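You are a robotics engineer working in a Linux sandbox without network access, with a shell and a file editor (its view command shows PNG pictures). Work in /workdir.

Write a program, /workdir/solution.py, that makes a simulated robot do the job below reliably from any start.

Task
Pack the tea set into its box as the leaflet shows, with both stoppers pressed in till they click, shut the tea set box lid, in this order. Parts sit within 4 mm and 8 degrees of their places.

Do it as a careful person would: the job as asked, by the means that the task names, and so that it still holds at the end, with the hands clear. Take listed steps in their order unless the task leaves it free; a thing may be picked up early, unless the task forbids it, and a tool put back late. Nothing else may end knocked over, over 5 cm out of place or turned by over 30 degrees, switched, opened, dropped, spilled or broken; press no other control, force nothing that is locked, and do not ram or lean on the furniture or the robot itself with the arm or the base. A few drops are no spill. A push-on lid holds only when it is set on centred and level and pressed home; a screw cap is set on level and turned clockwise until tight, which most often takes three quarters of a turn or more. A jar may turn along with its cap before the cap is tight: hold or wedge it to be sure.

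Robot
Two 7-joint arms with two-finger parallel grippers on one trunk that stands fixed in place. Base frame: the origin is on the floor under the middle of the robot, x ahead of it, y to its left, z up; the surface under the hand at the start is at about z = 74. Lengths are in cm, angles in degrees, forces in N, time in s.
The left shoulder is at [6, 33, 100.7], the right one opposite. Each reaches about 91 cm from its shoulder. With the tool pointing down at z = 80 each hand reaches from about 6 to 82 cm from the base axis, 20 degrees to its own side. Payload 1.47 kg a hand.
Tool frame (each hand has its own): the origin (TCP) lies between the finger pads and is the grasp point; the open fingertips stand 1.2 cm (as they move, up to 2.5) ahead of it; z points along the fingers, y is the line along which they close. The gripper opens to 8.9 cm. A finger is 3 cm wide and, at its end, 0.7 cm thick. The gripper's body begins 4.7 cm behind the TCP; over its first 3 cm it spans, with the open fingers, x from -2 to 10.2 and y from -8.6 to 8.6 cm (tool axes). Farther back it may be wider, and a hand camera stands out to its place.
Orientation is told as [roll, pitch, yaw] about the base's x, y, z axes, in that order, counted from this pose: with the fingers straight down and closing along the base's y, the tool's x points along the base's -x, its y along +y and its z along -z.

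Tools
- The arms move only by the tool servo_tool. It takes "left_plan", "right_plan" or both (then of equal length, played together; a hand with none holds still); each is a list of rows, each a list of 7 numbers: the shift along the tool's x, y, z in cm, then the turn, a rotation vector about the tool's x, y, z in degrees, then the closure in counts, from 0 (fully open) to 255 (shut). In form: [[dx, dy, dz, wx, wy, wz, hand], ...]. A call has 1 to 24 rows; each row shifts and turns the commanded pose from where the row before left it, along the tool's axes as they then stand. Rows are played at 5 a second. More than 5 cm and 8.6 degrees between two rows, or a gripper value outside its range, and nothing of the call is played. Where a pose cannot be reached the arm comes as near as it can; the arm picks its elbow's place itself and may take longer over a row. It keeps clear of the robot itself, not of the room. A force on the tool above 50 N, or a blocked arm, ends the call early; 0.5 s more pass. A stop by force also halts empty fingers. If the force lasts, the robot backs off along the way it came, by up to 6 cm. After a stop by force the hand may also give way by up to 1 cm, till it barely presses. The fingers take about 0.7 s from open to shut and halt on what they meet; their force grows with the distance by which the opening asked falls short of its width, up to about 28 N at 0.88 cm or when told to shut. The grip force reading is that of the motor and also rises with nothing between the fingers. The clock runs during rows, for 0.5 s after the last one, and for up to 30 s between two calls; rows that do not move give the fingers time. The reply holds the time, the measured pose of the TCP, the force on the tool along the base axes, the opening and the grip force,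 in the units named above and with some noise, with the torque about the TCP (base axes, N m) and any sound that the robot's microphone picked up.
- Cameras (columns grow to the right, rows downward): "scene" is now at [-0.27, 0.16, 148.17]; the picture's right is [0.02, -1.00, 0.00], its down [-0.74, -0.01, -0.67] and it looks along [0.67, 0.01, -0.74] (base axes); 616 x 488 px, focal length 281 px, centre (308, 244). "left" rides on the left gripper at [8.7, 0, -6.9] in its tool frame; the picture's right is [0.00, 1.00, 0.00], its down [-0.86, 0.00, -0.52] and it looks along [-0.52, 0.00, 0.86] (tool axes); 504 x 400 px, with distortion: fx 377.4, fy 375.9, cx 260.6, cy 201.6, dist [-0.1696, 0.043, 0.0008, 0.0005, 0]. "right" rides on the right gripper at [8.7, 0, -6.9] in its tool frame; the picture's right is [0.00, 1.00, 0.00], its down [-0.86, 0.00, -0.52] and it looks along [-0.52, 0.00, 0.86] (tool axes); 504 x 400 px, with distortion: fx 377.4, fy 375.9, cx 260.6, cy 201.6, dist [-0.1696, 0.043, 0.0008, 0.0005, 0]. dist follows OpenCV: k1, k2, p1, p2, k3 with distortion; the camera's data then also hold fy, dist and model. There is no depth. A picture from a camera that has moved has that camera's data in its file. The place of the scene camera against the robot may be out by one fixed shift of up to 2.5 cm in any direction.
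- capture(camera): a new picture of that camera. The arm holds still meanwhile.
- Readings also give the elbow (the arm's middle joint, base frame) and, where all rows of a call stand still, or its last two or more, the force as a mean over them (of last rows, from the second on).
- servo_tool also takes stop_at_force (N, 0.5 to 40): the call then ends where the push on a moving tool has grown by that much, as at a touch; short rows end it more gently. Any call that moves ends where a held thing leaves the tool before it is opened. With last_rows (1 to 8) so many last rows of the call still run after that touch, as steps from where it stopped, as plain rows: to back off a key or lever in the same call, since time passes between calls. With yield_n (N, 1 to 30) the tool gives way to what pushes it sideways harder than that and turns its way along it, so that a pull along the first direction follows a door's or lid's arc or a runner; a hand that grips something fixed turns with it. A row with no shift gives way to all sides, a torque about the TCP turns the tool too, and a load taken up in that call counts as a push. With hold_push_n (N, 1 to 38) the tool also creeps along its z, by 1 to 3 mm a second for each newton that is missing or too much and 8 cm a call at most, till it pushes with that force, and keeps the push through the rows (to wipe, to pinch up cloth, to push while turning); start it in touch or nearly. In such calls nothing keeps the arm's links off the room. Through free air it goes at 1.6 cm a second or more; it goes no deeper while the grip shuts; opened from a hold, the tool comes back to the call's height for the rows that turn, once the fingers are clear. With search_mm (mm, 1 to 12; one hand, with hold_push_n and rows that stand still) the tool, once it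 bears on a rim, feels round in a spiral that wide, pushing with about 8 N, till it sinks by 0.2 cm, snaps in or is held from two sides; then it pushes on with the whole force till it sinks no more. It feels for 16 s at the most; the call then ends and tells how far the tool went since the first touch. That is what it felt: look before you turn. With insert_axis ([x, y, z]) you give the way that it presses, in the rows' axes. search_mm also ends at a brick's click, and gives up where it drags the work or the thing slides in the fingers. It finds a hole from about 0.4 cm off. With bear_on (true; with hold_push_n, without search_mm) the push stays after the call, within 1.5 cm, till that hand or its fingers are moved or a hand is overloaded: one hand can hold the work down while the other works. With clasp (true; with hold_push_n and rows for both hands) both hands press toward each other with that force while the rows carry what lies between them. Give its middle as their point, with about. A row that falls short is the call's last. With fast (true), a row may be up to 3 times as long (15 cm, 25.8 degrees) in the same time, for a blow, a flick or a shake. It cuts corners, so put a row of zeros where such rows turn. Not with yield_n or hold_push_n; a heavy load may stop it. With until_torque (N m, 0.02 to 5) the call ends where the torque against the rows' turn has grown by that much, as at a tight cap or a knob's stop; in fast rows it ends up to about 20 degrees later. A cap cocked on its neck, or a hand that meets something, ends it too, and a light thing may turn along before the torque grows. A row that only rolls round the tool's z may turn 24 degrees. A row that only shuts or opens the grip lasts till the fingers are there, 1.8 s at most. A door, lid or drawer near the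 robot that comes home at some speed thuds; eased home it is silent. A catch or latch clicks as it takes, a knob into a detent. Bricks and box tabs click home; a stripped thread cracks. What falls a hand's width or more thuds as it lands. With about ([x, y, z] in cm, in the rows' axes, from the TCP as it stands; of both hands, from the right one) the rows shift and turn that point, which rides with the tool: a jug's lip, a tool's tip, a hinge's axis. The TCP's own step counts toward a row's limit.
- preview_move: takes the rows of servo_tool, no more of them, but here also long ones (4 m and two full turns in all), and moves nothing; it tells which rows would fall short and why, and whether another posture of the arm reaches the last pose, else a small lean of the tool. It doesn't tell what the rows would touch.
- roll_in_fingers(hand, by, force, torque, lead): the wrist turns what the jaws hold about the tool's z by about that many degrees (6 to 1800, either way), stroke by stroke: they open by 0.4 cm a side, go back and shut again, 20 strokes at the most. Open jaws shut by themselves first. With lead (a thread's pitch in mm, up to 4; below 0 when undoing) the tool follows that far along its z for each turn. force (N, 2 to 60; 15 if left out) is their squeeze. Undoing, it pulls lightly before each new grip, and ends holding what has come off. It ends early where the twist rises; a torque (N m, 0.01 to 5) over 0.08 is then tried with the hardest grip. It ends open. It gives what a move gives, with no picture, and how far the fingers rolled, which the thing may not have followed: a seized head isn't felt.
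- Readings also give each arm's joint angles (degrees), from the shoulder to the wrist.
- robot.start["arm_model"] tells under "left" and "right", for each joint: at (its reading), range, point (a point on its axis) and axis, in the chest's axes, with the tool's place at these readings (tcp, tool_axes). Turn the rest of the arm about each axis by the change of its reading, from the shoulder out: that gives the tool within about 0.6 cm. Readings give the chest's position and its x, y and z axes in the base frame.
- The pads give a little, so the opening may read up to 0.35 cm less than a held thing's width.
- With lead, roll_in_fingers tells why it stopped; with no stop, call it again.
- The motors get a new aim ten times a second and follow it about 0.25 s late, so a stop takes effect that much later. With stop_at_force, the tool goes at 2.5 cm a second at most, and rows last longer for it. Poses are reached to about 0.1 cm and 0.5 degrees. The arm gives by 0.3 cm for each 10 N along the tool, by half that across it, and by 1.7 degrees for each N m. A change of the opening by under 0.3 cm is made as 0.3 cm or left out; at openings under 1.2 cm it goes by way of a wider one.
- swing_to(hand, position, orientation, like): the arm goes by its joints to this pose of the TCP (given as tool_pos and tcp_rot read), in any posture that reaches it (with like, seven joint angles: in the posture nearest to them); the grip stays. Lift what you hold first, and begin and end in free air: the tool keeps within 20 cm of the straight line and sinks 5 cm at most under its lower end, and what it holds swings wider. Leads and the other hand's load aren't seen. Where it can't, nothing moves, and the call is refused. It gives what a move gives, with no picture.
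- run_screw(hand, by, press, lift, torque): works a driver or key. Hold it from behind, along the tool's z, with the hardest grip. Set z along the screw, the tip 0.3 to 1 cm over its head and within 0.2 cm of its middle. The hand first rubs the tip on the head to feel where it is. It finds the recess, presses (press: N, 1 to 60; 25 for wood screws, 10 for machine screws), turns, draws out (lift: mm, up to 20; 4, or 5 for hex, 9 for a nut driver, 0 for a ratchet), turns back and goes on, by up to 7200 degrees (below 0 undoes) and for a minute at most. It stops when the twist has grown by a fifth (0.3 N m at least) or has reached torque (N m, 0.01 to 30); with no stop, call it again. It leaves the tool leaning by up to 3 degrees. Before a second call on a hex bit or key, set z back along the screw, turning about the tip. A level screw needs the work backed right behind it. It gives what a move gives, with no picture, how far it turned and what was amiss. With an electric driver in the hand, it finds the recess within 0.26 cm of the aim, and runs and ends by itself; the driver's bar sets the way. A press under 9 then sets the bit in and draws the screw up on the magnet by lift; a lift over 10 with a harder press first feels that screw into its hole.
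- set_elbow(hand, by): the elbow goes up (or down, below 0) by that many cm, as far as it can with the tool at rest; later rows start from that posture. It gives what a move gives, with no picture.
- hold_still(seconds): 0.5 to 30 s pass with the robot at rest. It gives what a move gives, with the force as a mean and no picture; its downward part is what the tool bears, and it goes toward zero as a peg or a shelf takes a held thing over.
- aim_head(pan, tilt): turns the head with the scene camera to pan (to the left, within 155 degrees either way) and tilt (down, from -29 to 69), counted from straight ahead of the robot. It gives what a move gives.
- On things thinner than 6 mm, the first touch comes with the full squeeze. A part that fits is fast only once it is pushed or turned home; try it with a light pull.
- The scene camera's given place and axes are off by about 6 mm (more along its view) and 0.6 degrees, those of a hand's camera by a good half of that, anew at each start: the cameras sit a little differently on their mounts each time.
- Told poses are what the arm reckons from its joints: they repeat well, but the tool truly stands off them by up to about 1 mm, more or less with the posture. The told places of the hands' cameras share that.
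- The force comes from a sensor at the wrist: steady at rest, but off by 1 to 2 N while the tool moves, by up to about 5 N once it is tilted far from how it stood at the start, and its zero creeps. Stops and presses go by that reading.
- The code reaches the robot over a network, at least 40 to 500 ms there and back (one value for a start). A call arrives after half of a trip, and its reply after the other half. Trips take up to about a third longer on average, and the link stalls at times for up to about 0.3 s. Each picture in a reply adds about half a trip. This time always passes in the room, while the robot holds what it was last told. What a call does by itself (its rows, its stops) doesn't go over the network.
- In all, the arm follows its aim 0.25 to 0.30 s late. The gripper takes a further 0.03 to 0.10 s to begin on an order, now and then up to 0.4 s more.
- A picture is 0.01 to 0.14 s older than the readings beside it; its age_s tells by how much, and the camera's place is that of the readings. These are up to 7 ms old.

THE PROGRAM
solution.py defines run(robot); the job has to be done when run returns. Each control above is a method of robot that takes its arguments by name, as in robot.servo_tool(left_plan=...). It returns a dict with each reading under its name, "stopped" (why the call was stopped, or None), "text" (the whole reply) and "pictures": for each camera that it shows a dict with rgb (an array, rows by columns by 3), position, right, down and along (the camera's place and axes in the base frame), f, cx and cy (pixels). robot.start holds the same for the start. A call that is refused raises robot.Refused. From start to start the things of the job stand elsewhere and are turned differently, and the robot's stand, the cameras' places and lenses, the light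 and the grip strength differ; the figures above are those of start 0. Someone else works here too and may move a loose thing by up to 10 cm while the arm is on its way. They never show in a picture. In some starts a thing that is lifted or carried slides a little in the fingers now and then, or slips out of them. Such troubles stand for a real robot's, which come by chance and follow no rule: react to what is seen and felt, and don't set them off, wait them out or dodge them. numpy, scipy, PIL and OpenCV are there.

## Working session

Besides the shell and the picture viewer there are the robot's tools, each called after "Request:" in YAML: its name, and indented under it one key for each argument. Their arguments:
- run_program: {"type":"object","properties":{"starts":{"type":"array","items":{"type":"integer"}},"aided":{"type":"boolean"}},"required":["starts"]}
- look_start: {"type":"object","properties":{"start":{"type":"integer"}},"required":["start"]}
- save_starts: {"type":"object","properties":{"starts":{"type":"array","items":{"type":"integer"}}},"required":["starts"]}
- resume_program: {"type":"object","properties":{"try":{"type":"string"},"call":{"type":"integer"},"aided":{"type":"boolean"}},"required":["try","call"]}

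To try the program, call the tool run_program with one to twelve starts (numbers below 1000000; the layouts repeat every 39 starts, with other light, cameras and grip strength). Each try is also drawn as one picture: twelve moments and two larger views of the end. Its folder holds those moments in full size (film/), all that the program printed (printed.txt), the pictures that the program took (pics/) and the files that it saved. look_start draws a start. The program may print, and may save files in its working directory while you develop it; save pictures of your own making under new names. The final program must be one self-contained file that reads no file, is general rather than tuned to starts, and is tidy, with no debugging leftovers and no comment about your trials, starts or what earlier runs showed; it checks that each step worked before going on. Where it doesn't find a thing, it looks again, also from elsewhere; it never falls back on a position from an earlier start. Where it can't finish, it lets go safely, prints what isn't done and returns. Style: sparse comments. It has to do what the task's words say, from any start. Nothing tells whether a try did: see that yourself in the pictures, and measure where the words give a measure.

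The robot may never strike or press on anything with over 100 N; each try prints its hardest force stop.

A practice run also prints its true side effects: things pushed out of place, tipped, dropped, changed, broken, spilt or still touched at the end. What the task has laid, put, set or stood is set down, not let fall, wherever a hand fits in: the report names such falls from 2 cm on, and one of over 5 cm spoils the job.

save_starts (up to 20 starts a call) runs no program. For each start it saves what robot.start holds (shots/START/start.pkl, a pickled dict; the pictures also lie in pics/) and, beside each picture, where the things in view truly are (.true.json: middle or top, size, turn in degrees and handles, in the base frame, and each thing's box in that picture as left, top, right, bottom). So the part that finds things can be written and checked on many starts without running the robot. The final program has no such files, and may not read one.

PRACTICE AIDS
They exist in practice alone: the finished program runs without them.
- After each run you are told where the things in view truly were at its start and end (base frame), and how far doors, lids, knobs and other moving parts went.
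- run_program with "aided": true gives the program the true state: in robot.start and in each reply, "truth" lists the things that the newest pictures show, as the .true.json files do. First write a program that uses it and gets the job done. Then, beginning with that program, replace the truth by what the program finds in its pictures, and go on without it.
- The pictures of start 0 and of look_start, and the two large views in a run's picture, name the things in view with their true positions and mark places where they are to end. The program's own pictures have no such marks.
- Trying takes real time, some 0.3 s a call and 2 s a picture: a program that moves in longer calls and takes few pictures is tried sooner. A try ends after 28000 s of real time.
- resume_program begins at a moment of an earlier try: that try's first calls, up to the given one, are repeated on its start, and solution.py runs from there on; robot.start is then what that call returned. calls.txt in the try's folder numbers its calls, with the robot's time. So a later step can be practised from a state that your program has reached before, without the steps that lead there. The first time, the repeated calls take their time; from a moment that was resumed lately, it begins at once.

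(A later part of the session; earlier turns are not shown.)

```bash
cd /workdir; cat src/g_job.py | sed -n 1,420p
```

```text
# ---------------------------------------------------------------- the job

RESETTINGS = 4      # how often a part that does not sit well is taken up again
YIELDING = 0.03     # cm by which the hand gives way to the lid for each N


class Packer:
    def __init__(self, robot):
        self.robot, self.world = robot, World()
        self.arms = [Arm(robot, side) for side in SIDES]
        self.planner = Planner(self.world, self.arms)
        self.head_error, self.tries, self.resettings = np.zeros(3), Counter(), Counter()
        self.origins = {}       # for each arm, the part that it took last and how
        self.lowering = []      # the moves that have lowered the lid
        self.leading = None     # the move of the hand that took the lid last
        self.recent = []        # the views since a part was last taken
        self.examined = []      # (kind, place) where a fallen part was looked for
        self.fell = {}          # where a part of each kind has last left the hand by itself

    def free_arms(self):
        return [arm for arm in self.arms if arm not in self.planner.holds and arm.load is None]

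    # Moving and looking

    def go(self, arm, goal, opening=None):
        opening = arm.opening if opening is None else opening
        arm.grip(min(opening, arm.opening))
        try:
            self.swing_along(arm, goal)
        except Mishap:
            if not arm.lost_load():
                self.planner.setbacks.append((arm, shifted(goal, -UP * HOVER)))
            raise
        arm.grip(opening)

    def swing_along(self, arm, goal):
        route = self.planner.route(arm, goal)
        for _ in range(40):
            joints, pose = route.pop(0)
            stopped = arm.swing((joints, pose))
            if arm.heard('thud') and self.world.angle and not (self.planner.holds or self.world.in_doubt):
                self.world.in_doubt = True
                raise Mishap('something has fallen, perhaps the lid')
            if stopped or norm(arm.pose[:3, 3] - pose[:3, 3]) > 1.5:
                if not arm.lost_load():
                    arm.back_off()
                    self.world.in_doubt = not self.planner.holds
                break
            if not route:
                return
            if np.abs(arm.posture[0] - joints).max() > 0.3:
                route = self.planner.route(arm, goal)
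        raise Mishap(f'the {arm.side} hand did not arrive: {stopped or "it fell short"}')

    def park(self, arm):
        if arm not in self.planner.holds and norm(arm.state[:3] - arm.home[:3]) > 3:
            self.go(arm, arm.home)

    def travel(self, arm, goal, opening=None):
        for other in set(self.arms) - {arm}:
            self.park(other)
        self.go(arm, goal, opening)

    def look(self, arm):
        view = arm.look()
        view.solids = self.world.solids()
        for holder, balls in self.planner.holds.items():
            if holder is not arm:
                view.cover_balls(balls[:, :3], balls[:, 3] - 1.5)
        self.recent = self.recent[-40:] + [view]
        return view

    def viewpoints(self, arm, targets, distance):
        """Free states, at random, from which the hand's camera looks at the targets."""
        random = self.planner.random
        states = np.c_[np.zeros((len(targets), 3)), random.uniform(-180, 180, len(targets)),
                       random.choice([0, 15, 31, 31, 45, 60, 75], len(targets))]
        camera = tool_frame(states) @ CAMERA
        states = arm.chain.unwound(shifted(states, targets - distance * camera[:, :3, 2] - camera[:, :3, 3]))
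        states = states[(states[:, 2] > TABLE + 11) & (np.abs(states[:, 3] - arm.chain.azimuth(states)) < 150)]
        return states[self.planner.room(arm, states, OPEN, least=3) > 3] if len(states) else states

    def imagine(self, arm, state):
        return arm.wide_view.but(pose=tool_frame(state) @ CAMERA, solids=self.world.solids())

    def look_from_head(self):
        picture = self.robot.capture(camera='scene')['pictures']['scene']
        scene = View(picture, np.median(View(picture).tone[..., :2], (0, 1)))
        scene.pose = frame(self.head_error) @ scene.told
        return scene

    def spot_box(self):
        """Find the open box with the head's camera, which is turned if it has to be."""
        for aim in (None, (0, 45), (25, 45), (-25, 45), (0, 30)):
            if aim:
                self.robot.aim_head(pan=aim[0], tilt=aim[1])
            scene = self.look_from_head()
            box, _, match = find_box(scene)
            if match > 0.75:
                return scene, box
        raise Mishap('the open box was not found')

    def prepare(self):
        for arm in self.arms[::-1]:
            arm.swing(arm.posture_at(arm.home))
            arm.wide_view = arm.look()
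        scene, box = self.spot_box()
        self.world.box = box
        self.world.furnish(scene)
        views = []
        for arm in self.arms:
            views += self.calibrate(arm)
            self.head_error = self.world.box[:3, 3] - box[:3, 3]
            scene.pose = frame(self.head_error) @ scene.told
            self.world.furnish(scene)
        for view in views:
            view.solids = self.world.solids()
            self.world.note(view)

    def calibrate(self, arm):
        """Look at the box from several sides, to find both it and how the camera sits on the hand."""
        world, views, boxes, headings = self.world, [], [], []
        for distance in (36, 21, 33, 21, 30, 36):
            targets = apply(world.box, self.planner.random.uniform((-9, -8, FOAM), (9, 3, FOAM), (400, 3)))
            edges = apply(world.box, BOX_EDGES[::8, 0])

            def merit(state):
                new = min((abs(wrap(state[3] - other)) for other in headings), default=0)
                return np.sqrt(self.imagine(arm, state).shows(edges).mean()) * (60 + new) - 0.3 * abs(state[4] - 20)

            state = max(self.viewpoints(arm, targets, distance), key=merit, default=None)
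            if state is None:
                continue
            self.travel(arm, state, OPEN)
            view = self.look(arm)
            view.solids = view.solids[1:]
            box, agree = find_pockets(view, world.box, 1.2 if views else 4.5)
            if agree > 0.4:
                world.box = box
                views.append(view)
                boxes.append(box)
                headings.append(state[3])
            if len(views) == 4:
                break
        if len(views) < 2:
            raise Mishap(f'the {arm.side} camera could not make out the box')
        arm.eye, world.box = fit_mount(views, boxes)
        around = apply(world.box, outline(rectangle(-23, 23, -16, 11, 0), 1, True)[:, 0])
        for view in views:
            view.solids = world.solids()
        tints = np.vstack([view.sample(view.project(around[view.shows(around)]))[:, :2] for view in views])
        cast = np.median(np.r_[tints[norm(tints) < 0.22], [(0, 0)]], 0)
        arm.balance = arm.balance + cast
        for view in views:
            view.tone[..., :2] -= cast
        return views

    def survey(self, enough, passes=1):
        """Look over the table till enough() holds or nothing is left to see."""
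        world = self.world
        for _ in range(20):
            doubtful = [part.at for part in world.loose() if not part.sure and world.missing()[part.kind]]
            unseen = world.cells[(world.seen < passes) & world.on_table(world.cells, 2)]
            wanted = np.vstack([unseen[::3], *doubtful * 60])
            if enough() or not len(wanted):
                break
            options = []
            for arm in self.free_arms():
                targets = self.planner.random.choice(wanted, 450)
                for state in self.viewpoints(arm, targets, 35 if passes == 1 else 27)[:90]:
                    effort = 150 + norm((state - arm.state) * [1, 1, 1, 0.2, 0.4]) + 0.7 * abs(state[4] - 31)
                    gain = world.in_view(self.imagine(arm, state), wanted).sum()
                    options.append((gain / effort, arm, state))
            merit, arm, state = max(options, key=lambda option: option[0], default=(0, None, None))
            if merit == 0:
                break
            self.travel(arm, state, OPEN)
            world.note(self.look(arm))
        return enough()

    def close_up(self, point, distance=22, besides=()):
        """A picture of a place from near by: from above, or from another side than these views."""
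        def effort(arm, state):
            along = (tool_frame(state) @ CAMERA)[:3, 2]
            askew = max((100 * along @ view.pose[:3, 2] for view in besides), default=0.5 * abs(state[4] - 31))
            return norm((state - arm.state) * [1, 1, 1, 0.2, 0.4]) + 4 * askew

        for farther in (0, 5, 10, 17):
            options = [(arm, state) for arm in self.free_arms()
                       for state in self.viewpoints(arm, np.tile(point, (300, 1)), distance + farther)
                       if self.world.in_view(self.imagine(arm, state), point[None])[0]]
            if options:
                arm, state = min(options, key=lambda option: effort(*option))
                self.travel(arm, state, OPEN)
                return self.look(arm)
        raise Mishap('no hand can get a close look')

    def refit_box(self, view, load=None):
        world, covered = self.world, view.covered.copy()
        for part in world.parts + [load] * bool(load):
            view.paint(apply(part.pose, part.kind.hull), covered, grow=3)
        view = view.but(covered=covered, solids=view.solids[1:])
        if view.shows(apply(world.box, BOX_EDGES[:, 0])).sum() > 30:
            box, agree = follow_box(view, world.box)
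            if agree > 0.5:
                world.set_box(box)
                world.checked = False
            elif agree < 0.35 and not world.checked:
                world.in_doubt = True
                raise Mishap('the box is not where it was')

    def check_box(self):
        """See from the head where the box stands and at which angle its lid rests."""
        world = self.world
        for arm in self.arms:
            self.park(arm)
        box, world.angle, match = find_box(self.look_from_head(), world.box, world.rest)
        if match > 0.8 and norm(twist(inverse(world.box) @ box) * [1, 1, 0, 0, 0, 0.3]) > 1:
            world.set_box(box)
        world.in_doubt, world.checked = False, True

    # Taking and putting

    def reach_for(self, part, target):
        """Bring a hand over the part and look at it from there. Gives the way to move it."""
        hidden = False
        for looks in range(5):
            way = self.planner.way(part, target, self.free_arms())
            if way is None:
                raise Mishap(f'no grip for the {part.kind.name}')
            hover = shifted(way.take, UP * HOVER)
            if looks and norm((way.arm.state - hover) * [1, 1, 1, 0.06, 0.06]) < 1.5:
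                break
            self.travel(way.arm, hover, part.gape)
            if hidden or looks == 4:
                break
            view = self.look(way.arm)
            hidden = self.world.on_table(part.at) and likeness(view, part.kind, part.pose)[1] < 0.7
            if not hidden:
                self.inspect(view, part)
            if hidden or not (looks or part.turn_seen):
                self.inspect(self.close_up(part.at + UP * part.kind.height, 17, [view] * (part.kind is PITCHER)), part)
        return way

    def inspect(self, view, part):
        kind = part.kind
        if not self.world.on_table(part.at):
            self.measure([view], part, 0.02)
            return
        sightings = judge(view, [(other, part.pose) for other in KINDS if other.colour == kind.colour])
        if sightings:
            part.weight = 0
            self.world.update(part, view, sightings)
        if not any(one.kind is kind and one.score > 0.35 for one in sightings):
            self.world.forget(part, 14)
            self.world.note(view)
        if part.kind is not kind or part not in self.world.parts:
            raise Mishap(f'the {kind.name} is not where it was seen')

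    def take(self, part, way):
        arm, kind, world = way.arm, part.kind, self.world
        arm.align(shifted(way.take, UP * 3))
        if arm.line(way.take, 0.5, stop_at_force=6) and arm.state[2] > way.take[2] + 0.3:
            self.give_way(arm, way.take, f'the fingers met something at the {kind.name}')
        arm.grip(part.width - SQUEEZE)
        width = float(arm.read('opening'))
        if not part.width - 0.6 < width < part.width + 0.5:
            empty = width < arm.opening + 0.2
            if empty:
                world.mirages.append((kind, part.at))
            if empty or world.on_table(part.at):
                world.forget(part, 14)
            arm.grip(part.gape)
            self.give_way(arm, way.take, f'the fingers missed the {kind.name}')
        tool = arm.pose
        across = (part.at - tool[:3, 3]) @ tool[:3, 1] * tool[:3, 1]
        turn = wrap(arm.state[3] - yaw_of(part.pose), 180) if kind is SCOOP else 0
        arm.load = Part(kind, inverse(tool) @ frame(-across) @ part.pose @ frame(turn=turn))
        world.parts.remove(part)
        self.origins[arm], self.recent = (part, way), []
        if stopped := arm.line(shifted(way.take, UP * HOVER), 1.0):
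            raise Mishap(f'lifting the {kind.name} was stopped: {stopped}')

    def give_way(self, arm, state, reason):
        self.planner.setbacks.append((arm, state))
        arm.line(shifted(arm.state, UP * (state[2] + HOVER - arm.state[2])))
        raise Mishap(reason)

    def sight_load(self, arm, jolted):
        """Measure how the held part sits in the fingers. Gives the picture and the part's pose."""
        view, tool, load = self.look(arm), arm.pose, arm.load
        kind, width = load.kind, float(arm.read('opening'))
        if not arm.holds_load():
            raise Mishap(f'the {kind.name} slipped out of the fingers')
        tip = tip_ahead(width)
        fingers = [cuboid(tool, (-1.55, 1.55), y, (tip - 5, tip + 0.05))
                   for y in ((width / 2, width / 2 + 1.3), (-width / 2 - 1.3, -width / 2))]
        close, pose = [view.but(covered=0 * view.covered, solids=fingers)], tool @ load.pose
        pads, turn = frame(apply(pose, UP * kind.contact), arm.state[3]), bool(kind.period)
        rough = fit_part(close, kind, pose, (0.5, 0.1, 0.5, 1, 5, 0), (1.0, 0.5, 0.2), False, pads)[0]
        starts = [(pose, 0.05), (rough, 0.05), *[(frame(-UP * slide) @ pose, 0.15) for slide in (0.35, 0.7, 1.05)]]
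        firm, *slid = (fit_part(close, kind, start, (0.08, 0.05, rise, 0.3, 1 + 2 * jolted, 2 * turn),
                                (0.25, 0.15, 0.1), True, pads) for start, rise in starts)
        pose, agree = max(firm, *slid, key=lambda found: found[1] + (0.1 if kind is SCOOP else 0.15) * (found is firm))
        if agree > 0.4:
            load.pose = inverse(tool) @ pose
        return view, Part(kind, tool @ load.pose)

    def aim(self, arm, target, heading):
        """The state at which the held part stands upright at the target."""
        held, period = arm.load.pose, arm.load.kind.period
        state = np.array([0, 0, 0, heading, upright_tilt(held)])
        if period:
            state[3] += wrap(yaw_of(target) - yaw_of(tool_frame(state) @ held), period)
        return shifted(state, target[:3, 3] - (tool_frame(state) @ held)[:3, 3])

    def put(self, way, seat):
        """Lower the held part into its seat, feeling past any rim that it meets."""
        arm, world, kind = way.arm, self.world, seat.kind
        nudge = np.zeros(3)
        for attempt in range(5):
            held = arm.load.at
            self.refit_box(*self.sight_load(arm, attempt > 0))
            nudge *= norm(arm.load.at - held) < 0.35
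            target = world.seat_pose(seat)
            if seat.host:
                target[:2, 3] = (target[:3, 3] + apply(world.filling(host_seat(seat)).pose, seat.at))[:2] / 2
            goal = shifted(self.aim(arm, target, way.put[3]), nudge)
            goal[2] = max(goal[2], way.put[2] + way.short - (0.1 if way.short else 1))
            depth = 1.0 if seat.host else FOAM - seat.at[2]
            if stopped := arm.align(shifted(goal, UP * (depth + 0.5 - way.short))):
                raise Mishap(f'lowering the {kind.name} was stopped: {stopped}')
            margin = 0.45 if kind in STOPPERS or way.short else 0.2
            away = self.feel_down(arm, shifted(goal, UP * margin), apply(target, UP * depth))
            if away is not None:
                nudge += 0.16 * away
            elif self.press_home(arm, shifted(goal, UP * min(way.put[2] + way.short - goal[2], 0))):
                part = Part(kind, target, seat=seat)
                self.release(arm, part)
                return part
            arm.line(shifted(goal, UP * HOVER), 1.0)
        self.give_way(arm, goal, f'the {kind.name} does not go into its place')

    def feel_down(self, arm, goal, mouth):
        """Go down to the goal. If the load bears on a rim on the way, gives the way off that rim."""
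        free = arm.wrench(mouth)
        for _ in range(3):
            if arm.line(goal, 0.25, stop_at_force=3.5):
                arm.line(shifted(arm.state, -0.25 * UP))
            force, torque = arm.wrench(mouth) - free
            if arm.state[2] < goal[2] + 0.2 and force[2] < 1 + 0.7 * norm(force[:2]):
                return None
            if norm(force) > 1.2:
                break
        away = force * [1, 1, 0] + np.cross(torque, UP) / arm.load.kind.extent
        return away / max(norm(away), 0.3)

    def press_home(self, arm, goal):
        if arm.load.kind not in STOPPERS:
            arm.line(goal, 0.25, stop_at_force=2)
            return True
        for force in (13, 19, 25):
            arm.line(shifted(goal, -UP * force / 8), 0.15, stop_at_force=force)
            if arm.heard('snap'):
                return True
        return False

    def release(self, arm, part):
        self.world.parts.append(part)
        arm.let_go()

    def measure(self, views, part, rise):
        """Fit a part that is in the box. Gives the share of its edges that agree."""
        kind, world, boxes = part.kind, self.world, []
        seat = part.seat or self.seat_for(part)
        for view in views:
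            self.refit_box(view)
            boxes.append(world.box)
        views = [view.but(pose=world.box @ inverse(box) @ view.pose, solids=view.solids + [world.foam()])
                 for view, box in zip(views, boxes)]
        spread = (0.3, 0.3, rise, 2, 2 * len(views), 4 * (kind is SCOOP))
        fits = [fit_part(views, kind, part.pose, spread, (0.5, 0.25, 0.12))]
        if kind is SCOOP and seat:      # its edges resemble those of its slot, and an end may lie on the foam
            for x, y in grid((-0.6, -0.3, 0, 0.3, 0.6), (-0.1, 0, 0.1)):
                start = world.seat_pose(seat) @ frame((x, y, 0.29 * bool(x)), (0, -3 * np.sign(x), 0))
                fits.append(fit_part(views, kind, start, spread, (0.12, 0.1)))
        part.pose, agree = max(fits, key=lambda found: (
            found[1] - 0.015 * lean_of(found[0]) - 0.1 * norm(found[0][:3, 3] - part.at)))
        for view in views if len(kind.marks) else ():
            turned, clarity = turn_of(view, kind, part.pose)
            if clarity > 1.8:
                part.turn_to(yaw_of(turned), clarity)
        return agree

    def sits_well(self, arm, part):
        """Whether a packed part is as the leaflet shows. In any doubt, a look from another side decides."""
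        kind, views = part.kind, [self.look(arm)]

        def well():
            part.pose, part.turn_weight = self.world.seat_pose(part.seat), 2.4
            agree = self.measure(views, part, 0.12 * len(views))
            off = inverse(self.world.seat_pose(part.seat)) @ part.pose
            end_on_rim = kind is SCOOP and (abs(off[2, 0]) > sin(1.7) or agree < 0.75)
            return (agree > 0.4 and norm(off[:3, 3]) < 0.38 and lean_of(off) < 5 and not end_on_rim
                    and abs(wrap(yaw_of(off), kind.period or 1)) < {POT_LID: 15, POT: 8}.get(kind, 5.5))

        if well() and part.turn_seen and kind not in (SCOOP, PITCHER):
            return True
        with suppress(Mishap):
            views.append(self.close_up(part.at + UP * kind.belly, 19, views))
        return well()

    def carry(self, way):
        self.go(way.arm, shifted(way.put, UP * HOVER))

    def pack(self, part, seat):
        way = self.reach_for(part, self.world.seat_pose(seat))
        self.take(part, way)
```

```bash
cd /workdir; cat src/g_job.py | sed -n 420,771p
```

```text
        self.take(part, way)
        self.carry(way)
        part = self.put(way, seat)
        if not self.sits_well(way.arm, part) and part.kind not in STOPPERS:
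            part.seat, part.trust = None, 1.0
            raise Mishap(f'the {part.kind.name} does not sit well')

    def stage(self, part, seat, shunned=None):
        """Move the part to a place on the table from which it can be packed."""
        if way := self.planner.righting(part, self.free_arms()):
            self.travel(way.arm, shifted(way.take, UP * HOVER), part.gape)
        elif (target := self.planner.staging(part, self.free_arms(), seat, shunned)) is not None:
            way = self.reach_for(part, target)
        else:
            return self.tow(part)
        self.take(part, way)
        self.carry(way)
        self.set_down(way.arm, part, way.put)
        return True

    def make_room(self, wanted):
        """Move away a part that stands close by."""
        near = [part for part in self.world.loose()
                if part is not wanted and part.sure and self.seat_for(part) and wanted.crowded_from(part.at)]
        near.sort(key=lambda part: norm(part.at - wanted.at))
        return any(self.stage(part, self.seat_for(part), wanted) for part in near)

    def tow(self, part):
        """Pull and turn a scoop that cannot be gripped as it lies."""
        planner, world, arms = self.planner, self.world, self.free_arms()
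        if not planner.towing(part, arms):
            return False
        world.note(self.close_up(part.at))
        for _ in range(4):
            part = next(iter(world.loose(SCOOP)), None)
            if not (plan := part and planner.taking_cost(part, arms) == np.inf and planner.towing(part, arms)):
                break
            arm, states = plan
            self.travel(arm, states[0], 0)
            on_top = arm.line(states[1], 0.4, stop_at_force=2)
            lift = arm.state[2] - states[1, 2] - 0.35 if on_top else 0
            if arm.follow(tool_frame(shifted(states[1:], UP * lift)), stop_at_force=12):
                planner.setbacks.append((arm, states[1]))
            arm.line(shifted(arm.state, UP * 3))
            world.forget(part, 14)
            world.note(self.close_up(part.at))
        return True

    def set_down(self, arm, part, goal):
        arm.line(shifted(goal, UP * 1.5), 1.0)
        arm.line(goal, 0.25, stop_at_force=3)
        pose = arm.pose @ arm.load.pose
        if part.toppled:
            arm.let_go()
            return self.seek(arm, replace(part, pose=pose))
        height = TABLE if self.world.on_table(pose[:3, 3]) else part.at[2]
        part.pose = frame([*pose[:2, 3], height], yaw_of(pose) if part.kind.period else 0)
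        part.weight = part.turn_weight = 0
        part.trust = 1.0
        self.release(arm, part)
        self.world.note(self.look(arm))

    # The lid

    def sight_lid(self, arm):
        world, view = self.world, self.look(arm)
        self.refit_box(view)
        if self.planner.holds:
            world.angle = follow_lid(view, world.box, world.angle, 10)
        elif world.angle:
            angle = follow_lid(view, world.box, world.angle, 28)
            world.angle = world.rest = angle if angle < LID_OPEN - 6 else LID_OPEN

    def take_lid(self, move):
        arm, world, handle, move.shy = move.arm, self.world, move.handle, 0
        self.travel(arm, backed_off(move.state(world.box, world.angle), HOVER), handle.gape)
        self.sight_lid(arm)
        if self.planner.holds and abs(world.angle - move.angles[0]) > 2:
            self.lead_lid(self.leading, move.angles[0])
            self.sight_lid(arm)
        state = move.state(world.box, world.angle)
        arm.align(backed_off(state, 2.5))
        move.idle = arm.read('wrist_force')
        if arm.line(state, 0.5, stop_at_force=3):
            move.shy = min(norm((arm.state - state)[:3]) + 0.2, 0.7)
            arm.line(move.state(world.box, world.angle), 0.5, stop_at_force=3)
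        if norm((arm.state - state)[:3]) < 0.9:
            arm.grip(max(handle.width - 0.6, 0.1))
        self.check_lid(move, 'the fingers missed the lid')
        self.planner.holds[arm], self.leading = arm.balls(arm.posture), move

    def check_lid(self, move, reason, failed=False):
        if failed or abs(move.arm.read('opening') - move.handle.width) > 0.2:
            self.planner.setbacks.append((move.arm, move.arm.state))
            self.let_lid_go(move.arm)
            self.world.in_doubt = not self.planner.holds
            raise Mishap(reason)

    def let_lid_go(self, arm):
        arm.grip(min(arm.opening + 2.2, OPEN))
        self.planner.holds.pop(arm, None)
        self.lowering = self.lowering if self.planner.holds else []
        arm.line(backed_off(arm.state, HOVER), 1.0)

    def lead_lid(self, move, end):
        """Turn the held lid to this angle. The box is light, so the hand yields to any pull in the lid's plane."""
        world, arm = self.world, move.arm

        def axes(angle):
            return lid_frame(world.box, angle)[:3, :3]

        give = (arm.state - move.state(world.box, world.angle))[:3] @ axes(world.angle)
        angles = np.linspace(world.angle, end, 2 + int(abs(end - world.angle) / 4))[1:]
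        for stretch in np.array_split(angles, (len(angles) + 1) // 2):
            stopped = arm.follow(tool_frame([shifted(move.state(world.box, a), axes(a) @ give) for a in stretch]))
            world.angle = stretch[-1]
            self.check_lid(move, 'the lid got away from the hand', stopped)
            pull = (arm.read('wrist_force') - move.idle) @ axes(world.angle)
            give += np.clip(YIELDING * pull, -0.3, 0.3) * [1, 1, 0]
        self.planner.holds[arm] = arm.balls(arm.posture)

    def swing_lid(self, move):
        """Take the lid through the move; the hand keeps hold of it unless it ends open or shut."""
        world, arm, end = self.world, move.arm, move.angles[-1]
        for other in set(self.arms) - {arm}:
            if other in self.planner.holds:
                self.let_lid_go(other)
            self.park(other)
        self.lead_lid(move, np.clip(end, 4, LID_OPEN - 2))
        if end == 0:
            aside = (arm.state - move.state(world.box, world.angle))[:3] * [1, 1, 0]
            easing = [shifted(move.state(world.box, a), aside) for a in np.linspace(3.6, -0.8, 16)]
            arm.follow(tool_frame(easing), stop_at_force=7)
            self.check_lid(move, 'something keeps the lid from shutting', arm.state[2] > move.state(world.box, 2.8)[2])
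        world.angle = end
        if end in (0, LID_OPEN):
            self.let_lid_go(arm)
        if end == LID_OPEN:
            self.sight_lid(arm)

    def lower_lid(self, moves):
        for move in moves:
            self.take_lid(move)
            self.lowering.append(move)
            self.swing_lid(move)

    def raise_lid(self):
        """Play backward the moves that have lowered the lid."""
        while self.lowering:
            move = self.lowering[-1].reversed()
            if move.arm not in self.planner.holds:
                self.take_lid(move)
            self.swing_lid(move)
            self.lowering = self.lowering[:-1]

    def seat_for(self, part):
        return next((seat for seat in self.world.empty_seats() if seat.kind is part.kind), None)

    def blocked(self, wanted):
        """This part, and those that the open lid keeps from being taken or would rest on."""
        planner, world = self.planner, self.world
        with planner.supposing(LID_OPEN, {}):
            return [part for part in world.loose() if part is wanted or (part.sure and self.seat_for(part) and (
                world.under_lid(part) or planner.taking_cost(part, self.arms) == np.inf))]

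    def fetch_blocked(self, wanted=None):
        """While one hand holds the lid down, the other brings out what stands behind it."""
        tried = []
        for _ in range(len(self.blocked(wanted)) + 3):
            if parts := [part for part in self.blocked(wanted) if part not in tried]:
                tried.append(min(parts, key=lambda part: self.planner.taking_cost(part, self.free_arms())))
                self.attempt(self.stage, tried[-1], self.seat_for(tried[-1]))
                self.survey(lambda: not self.world.missing(), 0)

    def clear_behind_lid(self, wanted):
        planner, blocked, options = self.planner, self.blocked(wanted), []
        for moves, angle, holds in planner.lowerings():
            with planner.supposing(angle, holds):
                arms = self.free_arms()
                if (planner.staging(wanted, arms, self.seat_for(wanted)) is not None
                        or planner.towing(wanted, arms) or planner.righting(wanted, arms)):
                    effort = sum(min(planner.taking_cost(part, arms), 5) for part in blocked)
                    options.append((effort + sum(move.cost + 2 for move in moves), moves))
        if options:
            self.lower_lid(min(options, key=lambda option: option[0])[1])
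            self.fetch_blocked(wanted)
            self.raise_lid()
        return bool(options)

    def bring_lid_to(self, angle):
        self.raise_lid()
        if self.world.in_doubt:
            self.check_box()
        if bool(self.world.angle) != bool(angle):
            moves = self.planner.lid_moves(self.arms, 0)
            if not moves:
                raise Mishap('no grip on the lid')
            if angle:
                self.lowering = moves
                self.raise_lid()
            else:
                self.lower_lid(moves)
            self.check_box()
            if bool(self.world.angle) != bool(angle):
                raise Mishap('the lid did not stay where it was led')

    # The whole

    def find(self, kind):
        """Loose parts of this kind; looks for them if none is known."""
        world = self.world

        def known():
            return any(part.sure for part in world.loose(kind))

        fell_in_box = kind in self.fell and world.in_box(self.fell[kind])
        if not any(self.survey(known, passes) for passes in range(3)) and not fell_in_box:
            lowest = {tuple(holds): moves for moves, _, holds in list(self.planner.lowerings())[::-1]}
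            behind = apply(world.box, (0, 2 * HALF_Y, 0))
            for moves in sorted(lowest.values(), key=lambda m: (len(m), -norm(m[-1].arm.chain.shoulder - behind))):
                if not known() and world.hidden_by_lid():
                    self.lower_lid(moves)
                    self.survey(known, 2)
                    self.fetch_blocked()
                    self.raise_lid()
        if not known() and not self.examine(kind, self.fell.get(kind, world.box[:3, 3])):
            world.seen[:] = 0
            self.survey(known)
        return [part for part in world.loose(kind) if part.sure] or world.loose(kind)

    def fill(self, seat):
        parts = self.find(seat.kind)
        if not parts:
            self.tries[seat] += 2
            raise Mishap(f'no {seat.kind.name} was found')
        place = self.world.seat_pose(seat)[:3, 3]
        if inside := [part for part in parts if norm(part.at - place) < 0.8 and not part.toppled]:
            self.resettings[seat] += 1
            if self.resettings[seat] > RESETTINGS:
                inside[0].seat = seat
                return
        parts = inside or [part for part in parts if not self.world.on_table(part.at)] or parts
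        ways = {part: way for part in parts if (way := self.planner.way(part, self.world.seat_pose(seat), self.arms))}
        if ways:
            self.pack(min(ways, key=lambda part: ways[part].cost), seat)
        elif not any(self.stage(part, seat) or self.clear_behind_lid(part) or self.make_room(part) for part in parts):
            self.survey(lambda: False)
            raise Mishap(f'the {seat.kind.name} cannot be reached')

    def recover(self, arm):
        """Empty the hand: set its part back where it was taken, or look for one that has slipped out."""
        arm.raise_elbow()
        for again in range(4):
            if arm.holds_load():
                part, way = self.origins[arm]
                with suppress(Mishap):
                    if self.world.in_doubt and again < 2 and not self.planner.holds:
                        self.check_box()
                    self.go(arm, shifted(way.take, UP * HOVER))
                    self.set_down(arm, part, way.take)
        if arm.lost_load():
            lost, arm.load = replace(self.origins[arm][0], pose=arm.pose @ arm.load.pose), None
            self.seek(arm, lost)

    def seek(self, arm, lost):
        """See where and how a part has come to rest that was last known in this hand."""
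        world, self.fell[lost.kind], self.recent, self.examined = self.world, lost.at, [], []
        world.forget(lost, 20)
        arm.line(shifted(arm.state, UP * 5))
        arm.sounds = ''
        self.close_up(np.array([*lost.at[:2], TABLE + FOAM]), 30)
        if not self.examine(lost.kind, lost.at) and (seat := self.seat_for(lost)) and seat.host:
            # On its host it is hard to tell from the host's neck, so the fingers will try there.
            if norm((world.seat_pose(seat)[:3, 3] - lost.at)[:2]) < 5:
                world.parts.append(Part(lost.kind, world.seat_pose(seat), {lost.kind: 1e3}, 1.0))

    def examine(self, kind, near):
        """Look from several sides at what could be a fallen part. Gives whether it was found."""
        world = self.world
        points = np.reshape(world.strays(self.recent, kind), (-1, 3))
        sightings = (norm(points[:, None] - points) < 2.5).sum(1)
        for _ in range(4):
            tried = sum((norm(points - place) < 3 for other, place in self.examined if other is kind), 0 * sightings)
            if (tried > 1).all():
                break
            cost = norm(points - near) / 12 - np.log(sightings) + 2.5 * tried + 99 * (tried > 1)
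            point, views = points[cost.argmin()], []
            self.examined.append((kind, point))
            with suppress(Mishap):
                for _ in range(3):
                    views.append(self.close_up(point + 2 * UP, 21, views))
            pose, match = world.fit_fallen(views, kind, point) if views else (None, 0)
            if match > 0.33:
                for place in (world.seat_pose(seat)[:3, 3] for seat in world.empty_seats() if seat.kind is kind):
                    if lean_of(pose) < 12 and norm((place - pose[:3, 3])[:2]) < 0.7:
                        pose = frame(place, yaw_of(pose))
                part = Part(kind, pose, {kind: 1e3}, 1.0)
                world.parts = [other for other in world.parts if other.seat or not within(other.at, [part])] + [part]
                world.note(views[0])
                return True
        return False

    def attempt(self, step, *arguments, **options):
        """Whether the step went through. If not, the hands are emptied."""
        try:
            step(*arguments, **options)
        except Exception as mishap:
            print(f'Setback: {mishap}')
            for arm in self.arms:
                with suppress(Exception):
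                    self.recover(arm)
            return False
        return True

    def work(self):
        world, tries = self.world, self.tries
        if not any(self.attempt(self.prepare) for _ in range(2)):
            return
        self.attempt(self.survey, lambda: not world.missing())
        for limit in (7, 12):
            while seats := [seat for seat in world.empty_seats() if tries[seat] < limit and world.ready_for(seat)]:
                tries[seats[0]] += 1
                if self.attempt(self.bring_lid_to, LID_OPEN):
                    self.attempt(self.fill, seats[0])
        for _ in range(0 if world.empty_seats() else 5):
            self.attempt(self.bring_lid_to, 0)

    def finish(self):
        """Let go of everything, take the hands away and tell what is not done."""
        for arm in self.arms:
            self.attempt(self.recover, arm)
            if arm.load:
                self.attempt(arm.line, shifted(arm.state, UP * (TABLE - arm.state[2])), 0.5, stop_at_force=3)
                self.attempt(arm.let_go)
        self.attempt(self.raise_lid)
        for arm in self.arms:
            if arm in self.planner.holds:
                self.attempt(self.let_lid_go, arm)
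            self.attempt(self.park, arm)
        undone = [f'the {seat.kind.name} is not packed' for seat in self.world.empty_seats()]
        undone += [f'the {seat.kind.name} may not sit right'
                   for seat, count in self.resettings.items() if count > RESETTINGS]
        undone += ['the lid is not shut'] * bool(self.world.angle or self.world.in_doubt)
        print('Not done: ' + '; '.join(undone) if undone else 'The tea set is packed and the lid is shut.')


def run(robot):
    packer = Packer(robot)
    try:
        packer.work()
    finally:
        packer.finish()
```

```bash
cd /workdir/dev; sh tr.sh 068_start248 140 200 230
```

```text
140 PIC 30 right sight_load>look>look
 sight_load pitcher agree 0.61 d [0.14 -0.04 0.19] rot [-0.04 -0.98 -0.]
 <genexpr> pitcher agree 0.87 d [-0.01 -0.06 0.05] rot [-0.02 -1.54 -0.1]
 <genexpr> pitcher agree 0.83 d [-0.06 -0.02 -0.07] rot [-0.04 -0.75 -0.51]
 <genexpr> pitcher agree 0.58 d [-0.11 0.01 0.06] rot [-0.12 -0.29 0.17]
 <genexpr> pitcher agree 0.58 d [0.04 0.05 -0.07] rot [-0.1 0.75 0.24]
 <genexpr> pitcher agree 0.67 d [0.03 -0.05 0.03] rot [-0.05 0.61 0.27]
 settle box agree 0.93 d [-0.02 -0.1 0.04] rot [0. 0. 0.35]
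141 274 r put>align>line 2 [66. 7.52 84.57] [-0.1 -13.2 90.2] F [-0.3 -0.1 -0.9] o 5.25 22.2 
142 278 r put>feel_down>line 13 [66.03 7.48 81.79] [-0.1 -13.7 90.2] F [-0.3 -0.1 -1.1] o 5.25 22.8 
 ## feel_down (None, (0.06))
143 279 r put>press_home>line 3 [66.02 7.5 81.6] [0. -13.7 90.2] F [-0.8 0.1 0.5] o 5.25 22.8 
144 281 r release>let_go>grip 1 [66.02 7.48 81.48] [0. -13.7 90.2] F [-0.7 -0.2 -0.5] o 6.45 0.0 
145 282 r release>let_go>line 5 [65.99 7.44 85.49] [-0.1 -13.7 90.2] F [-0.5 -0.1 -0.2] o 6.45 0.0 
146 PIC 31 right sits_well>look>look
 settle box agree 0.92 d [0.04 -0.01 -0.] rot [0. 0. 0.04]
 measure pitcher agree 0.76 d [-0.07 0.07 0.03] rot [0.19 -0.36 0.]
147 285 r go>swing_along>swing 0 [59.97 -6.83 96.17] [-0.1 -3.7 125.5] F [-0.4 0.2 -0.1] o 6.45 0.0 
148 287 r go>swing_along>swing 0 [46.83 -20.66 98.65] [-0.1 6.1 162.1] F [0. -0.1 -0.6] o 6.45 0.1 
149 290 r go>swing_along>swing 0 [27.94 -47.99 112.07] [0. 9.9 169.8] F [0. -0.1 -0.6] o 6.45 0.0 
150 292 l go>swing_along>swing 0 [53.54 39. 107.68] [-0.1 5.3 -131.2] F [0.1 0.2 0.] o 6.59 0.1 
151 295 l go>swing_along>swing 0 [66.11 9.05 86.73] [0. -0.1 -93.3] F [0.2 0.3 0.4] o 6.59 0.1 
152 296 l travel>go>grip 1 [66.08 9.07 86.73] [0. -0.1 -93.3] F [0.3 0.1 0.] o 8.88 0.1 
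153 PIC 32 left close_up>look>look
 settle box agree 0.92 d [-0. 0. 0.] rot [0. 0. 0.]
 settle box agree 0.98 d [-0.08 0.24 -0.04] rot [0. 0. -0.39]
 measure pitcher agree 0.79 d [0.07 0.05 0.1] rot [-0.06 -1.1 0.]
 ## sits_well ('pitcher', True, ([0.07, 0.05, 0.1 , -0.05, -1.1 , -1.72]), ('true', [-0.02, 0.12, -0.02], 'yaw', 0, 'tilt', 0, 'box', [-0.18, -0.04]))
154 304 l go>swing_along>swing 0 [53.58 39.03 107.62] [0.2 4.9 -131.3] F [0.2 0.1 0.1] o 8.88 0.0 
155 307 l go>swing_along>swing 0 [28. 47.91 112.02] [0.1 10.1 -169.7] F [0.3 0.3 0.3] o 8.88 0.1 
156 308 r travel>go>grip 1 [28. -47.99 112.04] [0. 9.8 169.8] F [0.1 0. -0.4] o 4.77 0.1 
157 310 r go>swing_along>swing 0 [44.31 -50.31 115.58] [-0.1 23.3 159.2] F [0.2 -0.2 -0.9] o 4.77 0.1 
158 312 r go>swing_along>swing 0 [62.7 -41.36 116.73] [0.5 37. 156.1] F [0.8 -0.3 -1.5] o 4.77 0.2 
159 315 r go>swing_along>swing 0 [74. 13.96 103.47] [-0.1 63.9 179.5] F [1.2 -1.5 -1.9] o 4.77 0.0 
160 PIC 33 right sight_lid>look>look
 ## follow_lid 108 106.75 [60.18 14.04] -90.2
161 318 r take_lid>align>line 3 [75.33 14. 102.82] [-0.1 63.9 179.5] F [1.2 -1.4 -2.2] o 4.77 0.1 
162 320 r lower_lid>take_lid>line 7 [77.61 13.97 101.68] [0. 63.8 179.6] F [1. -0.9 -2.6] o 4.77 0.1 
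163 322 r lower_lid>take_lid>grip 1 [77.61 14.01 101.73] [-0.1 63.9 179.7] F [0.5 -1.6 -2.] o 3.15 14.0 
164 324 r lower_lid>swing_lid>lead_lid 3 [74.57 14.01 102.57] [-0.1 63.9 179.7] F [1.7 -1.5 -2.4] o 3.19 13.5 
165 325 r lower_lid>swing_lid>lead_lid 3 [71.46 14. 102.97] [-0.3 63.9 179.5] F [1.5 -0.9 -1.9] o 3.19 13.4 
166 327 r lower_lid>swing_lid>lead_lid 3 [68.32 14.01 102.97] [-0.2 63.9 179.5] F [1.7 -2.9 -1.1] o 3.19 13.9 
167 328 r lower_lid>swing_lid>lead_lid 3 [65.18 14.03 102.52] [-0.1 63.9 179.6] F [1.5 -3.5 -1.8] o 3.19 13.3 
168 330 r lower_lid>swing_lid>lead_lid 3 [62.11 14.02 101.62] [-0.2 63.8 179.6] F [1.7 -2.3 -3.1] o 3.19 13.0 
169 331 r lower_lid>swing_lid>lead_lid 3 [59.38 14.04 100.42] [0.2 61.2 179.9] F [1.2 -1.8 -3.4] o 3.19 13.6 
170 333 r lower_lid>swing_lid>lead_lid 3 [56.72 14.01 98.82] [0.3 60.3 -179.9] F [2.3 -0.4 -4.2] o 3.19 13.1 
171 334 r lower_lid>swing_lid>lead_lid 3 [54.28 14.01 96.84] [0.2 60.2 179.9] F [1.4 -2.4 -3.] o 3.19 13.2 
172 336 r lower_lid>swing_lid>lead_lid 3 [52.17 14. 94.52] [0.3 59.9 180.] F [2.6 -1. -3.6] o 3.19 13.6 
173 337 r lower_lid>swing_lid>lead_lid 3 [50.18 14.14 91.98] [0.3 59.8 -179.9] F [-0.6 -1.1 -1.7] o 2.56 0.1 STOP row 3 (right hand): the held thing left the tool; the commanded pose is now the
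174 338 r check_lid>let_lid_go>grip 1 [50.2 14.11 92.02] [0.3 59.8 180.] F [1.3 -1.3 -2.1] o 4.83 0.0 heard: thud 
175 340 r check_lid>let_lid_go>line 5 [46.71 14.07 94.04] [0.3 59.9 -180.] F [1.1 -1.3 -2.1] o 4.83 0.0 
!! Setback: the lid got away from the hand
176 342 r go>swing_along>swing 0 [55.95 -13.81 101.46] [1. 47.3 161.7] F [1.4 -0.9 -1.4] o 4.83 0.0 
177 344 r go>swing_along>swing 0 [51.08 -36.38 107.15] [1.2 34.7 152.1] F [1.1 -0.4 -1.3] o 4.83 0.0 
178 346 r go>swing_along>swing 0 [39.44 -47.88 109.54] [0.6 22.6 154.9] F [0.6 -0.1 -0.9] o 4.83 0.1 
179 348 r go>swing_along>swing 0 [27.98 -47.94 112.08] [0.2 10.4 170.1] F [-0.2 0.1 -0.7] o 4.83 0.1 
180 PIC 34 scene bring_lid_to>check_box>look_from_head
 ## check_box (0, ([60.18, 14.04]), -90.21499332674576)
181 351 l travel>go>grip 1 [27.94 48.05 112.02] [0.1 10. -170.2] F [0. 0.1 0.] o 4.83 0.1 
182 353 l go>swing_along>swing 0 [44.62 38.69 99.84] [-0.2 12.9 -169.9] F [0. 0.1 0.2] o 4.83 0.0 
183 355 l go>swing_along>swing 0 [45.29 14.1 85.01] [-0.2 15.8 179.9] F [0.3 0.3 -0.1] o 4.83 0.0 
184 356 l go>swing_along>swing 0 [45.26 14.1 83.45] [-0.1 15.7 -180.] F [0.2 0.3 0.] o 4.83 0.1 
185 PIC 35 left sight_lid>look>look
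186 359 l take_lid>align>line 3 [45.68 14.08 82.04] [-0.1 15.8 -180.] F [0.2 0.1 0.1] o 4.83 0.0 
187 361 l raise_lid>take_lid>line 7 [46.42 14.08 79.6] [-0.1 15.8 180.] F [0.2 0.2 0.3] o 4.83 0.0 
188 363 l raise_lid>take_lid>grip 1 [46.41 14.07 79.61] [-0.1 15.8 179.9] F [0. 0.3 0.1] o 3.19 13.4 
189 364 l raise_lid>swing_lid>lead_lid 3 [46.63 14.06 82.8] [-0.1 15.8 179.9] F [0.3 0.4 -0.8] o 3.19 14.1 
190 366 l raise_lid>swing_lid>lead_lid 3 [47.33 14.08 85.96] [-0.1 15.9 179.8] F [-1. -0.3 -0.7] o 3.19 14.1 
191 367 l raise_lid>swing_lid>lead_lid 3 [48.46 14.08 88.98] [-0.1 15.8 179.8] F [-1.2 2.1 -0.2] o 3.19 13.6 
192 369 l raise_lid>swing_lid>lead_lid 3 [49.96 14.08 91.79] [-0.1 16. 179.7] F [1. -1.1 -1.5] o 3.19 13.5 
193 370 l raise_lid>swing_lid>lead_lid 3 [51.93 14.08 94.45] [-0.1 16. 179.8] F [0.1 0.9 -0.8] o 3.19 13.8 
194 372 l raise_lid>swing_lid>lead_lid 3 [54.14 14.09 96.67] [-0.1 15.9 179.8] F [1.4 -0.6 -2.5] o 3.19 13.3 
195 373 l raise_lid>swing_lid>lead_lid 3 [56.75 14.06 98.6] [-0.2 15.9 179.8] F [1.5 1.1 -2.9] o 3.19 13.8 
196 375 l raise_lid>swing_lid>lead_lid 3 [59.55 14.06 100.13] [0.1 17. 179.9] F [1.1 0. -2.8] o 3.19 13.4 
197 376 l raise_lid>swing_lid>lead_lid 3 [62.4 14.1 101.31] [-0.1 19.5 179.8] F [-0.2 0.2 0.1] o 2.56 0.0 STOP row 3 (left hand): the held thing left the tool; the commanded pose is now the 
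198 378 l check_lid>let_lid_go>grip 1 [62.39 14.12 101.28] [-0.1 19.5 179.8] F [0.1 0.3 0.1] o 4.77 0.1 heard: thud 
199 380 l check_lid>let_lid_go>line 5 [61.02 14.11 105.1] [-0.1 19.6 179.7] F [-0.2 0.2 0.2] o 4.77 0.1 
!! Setback: the lid got away from the hand
200 382 l go>swing_along>swing 0 [27.94 48.05 111.95] [-0.3 10.3 -170.2] F [0. 0.2 0.] o 4.77 0.2 
```

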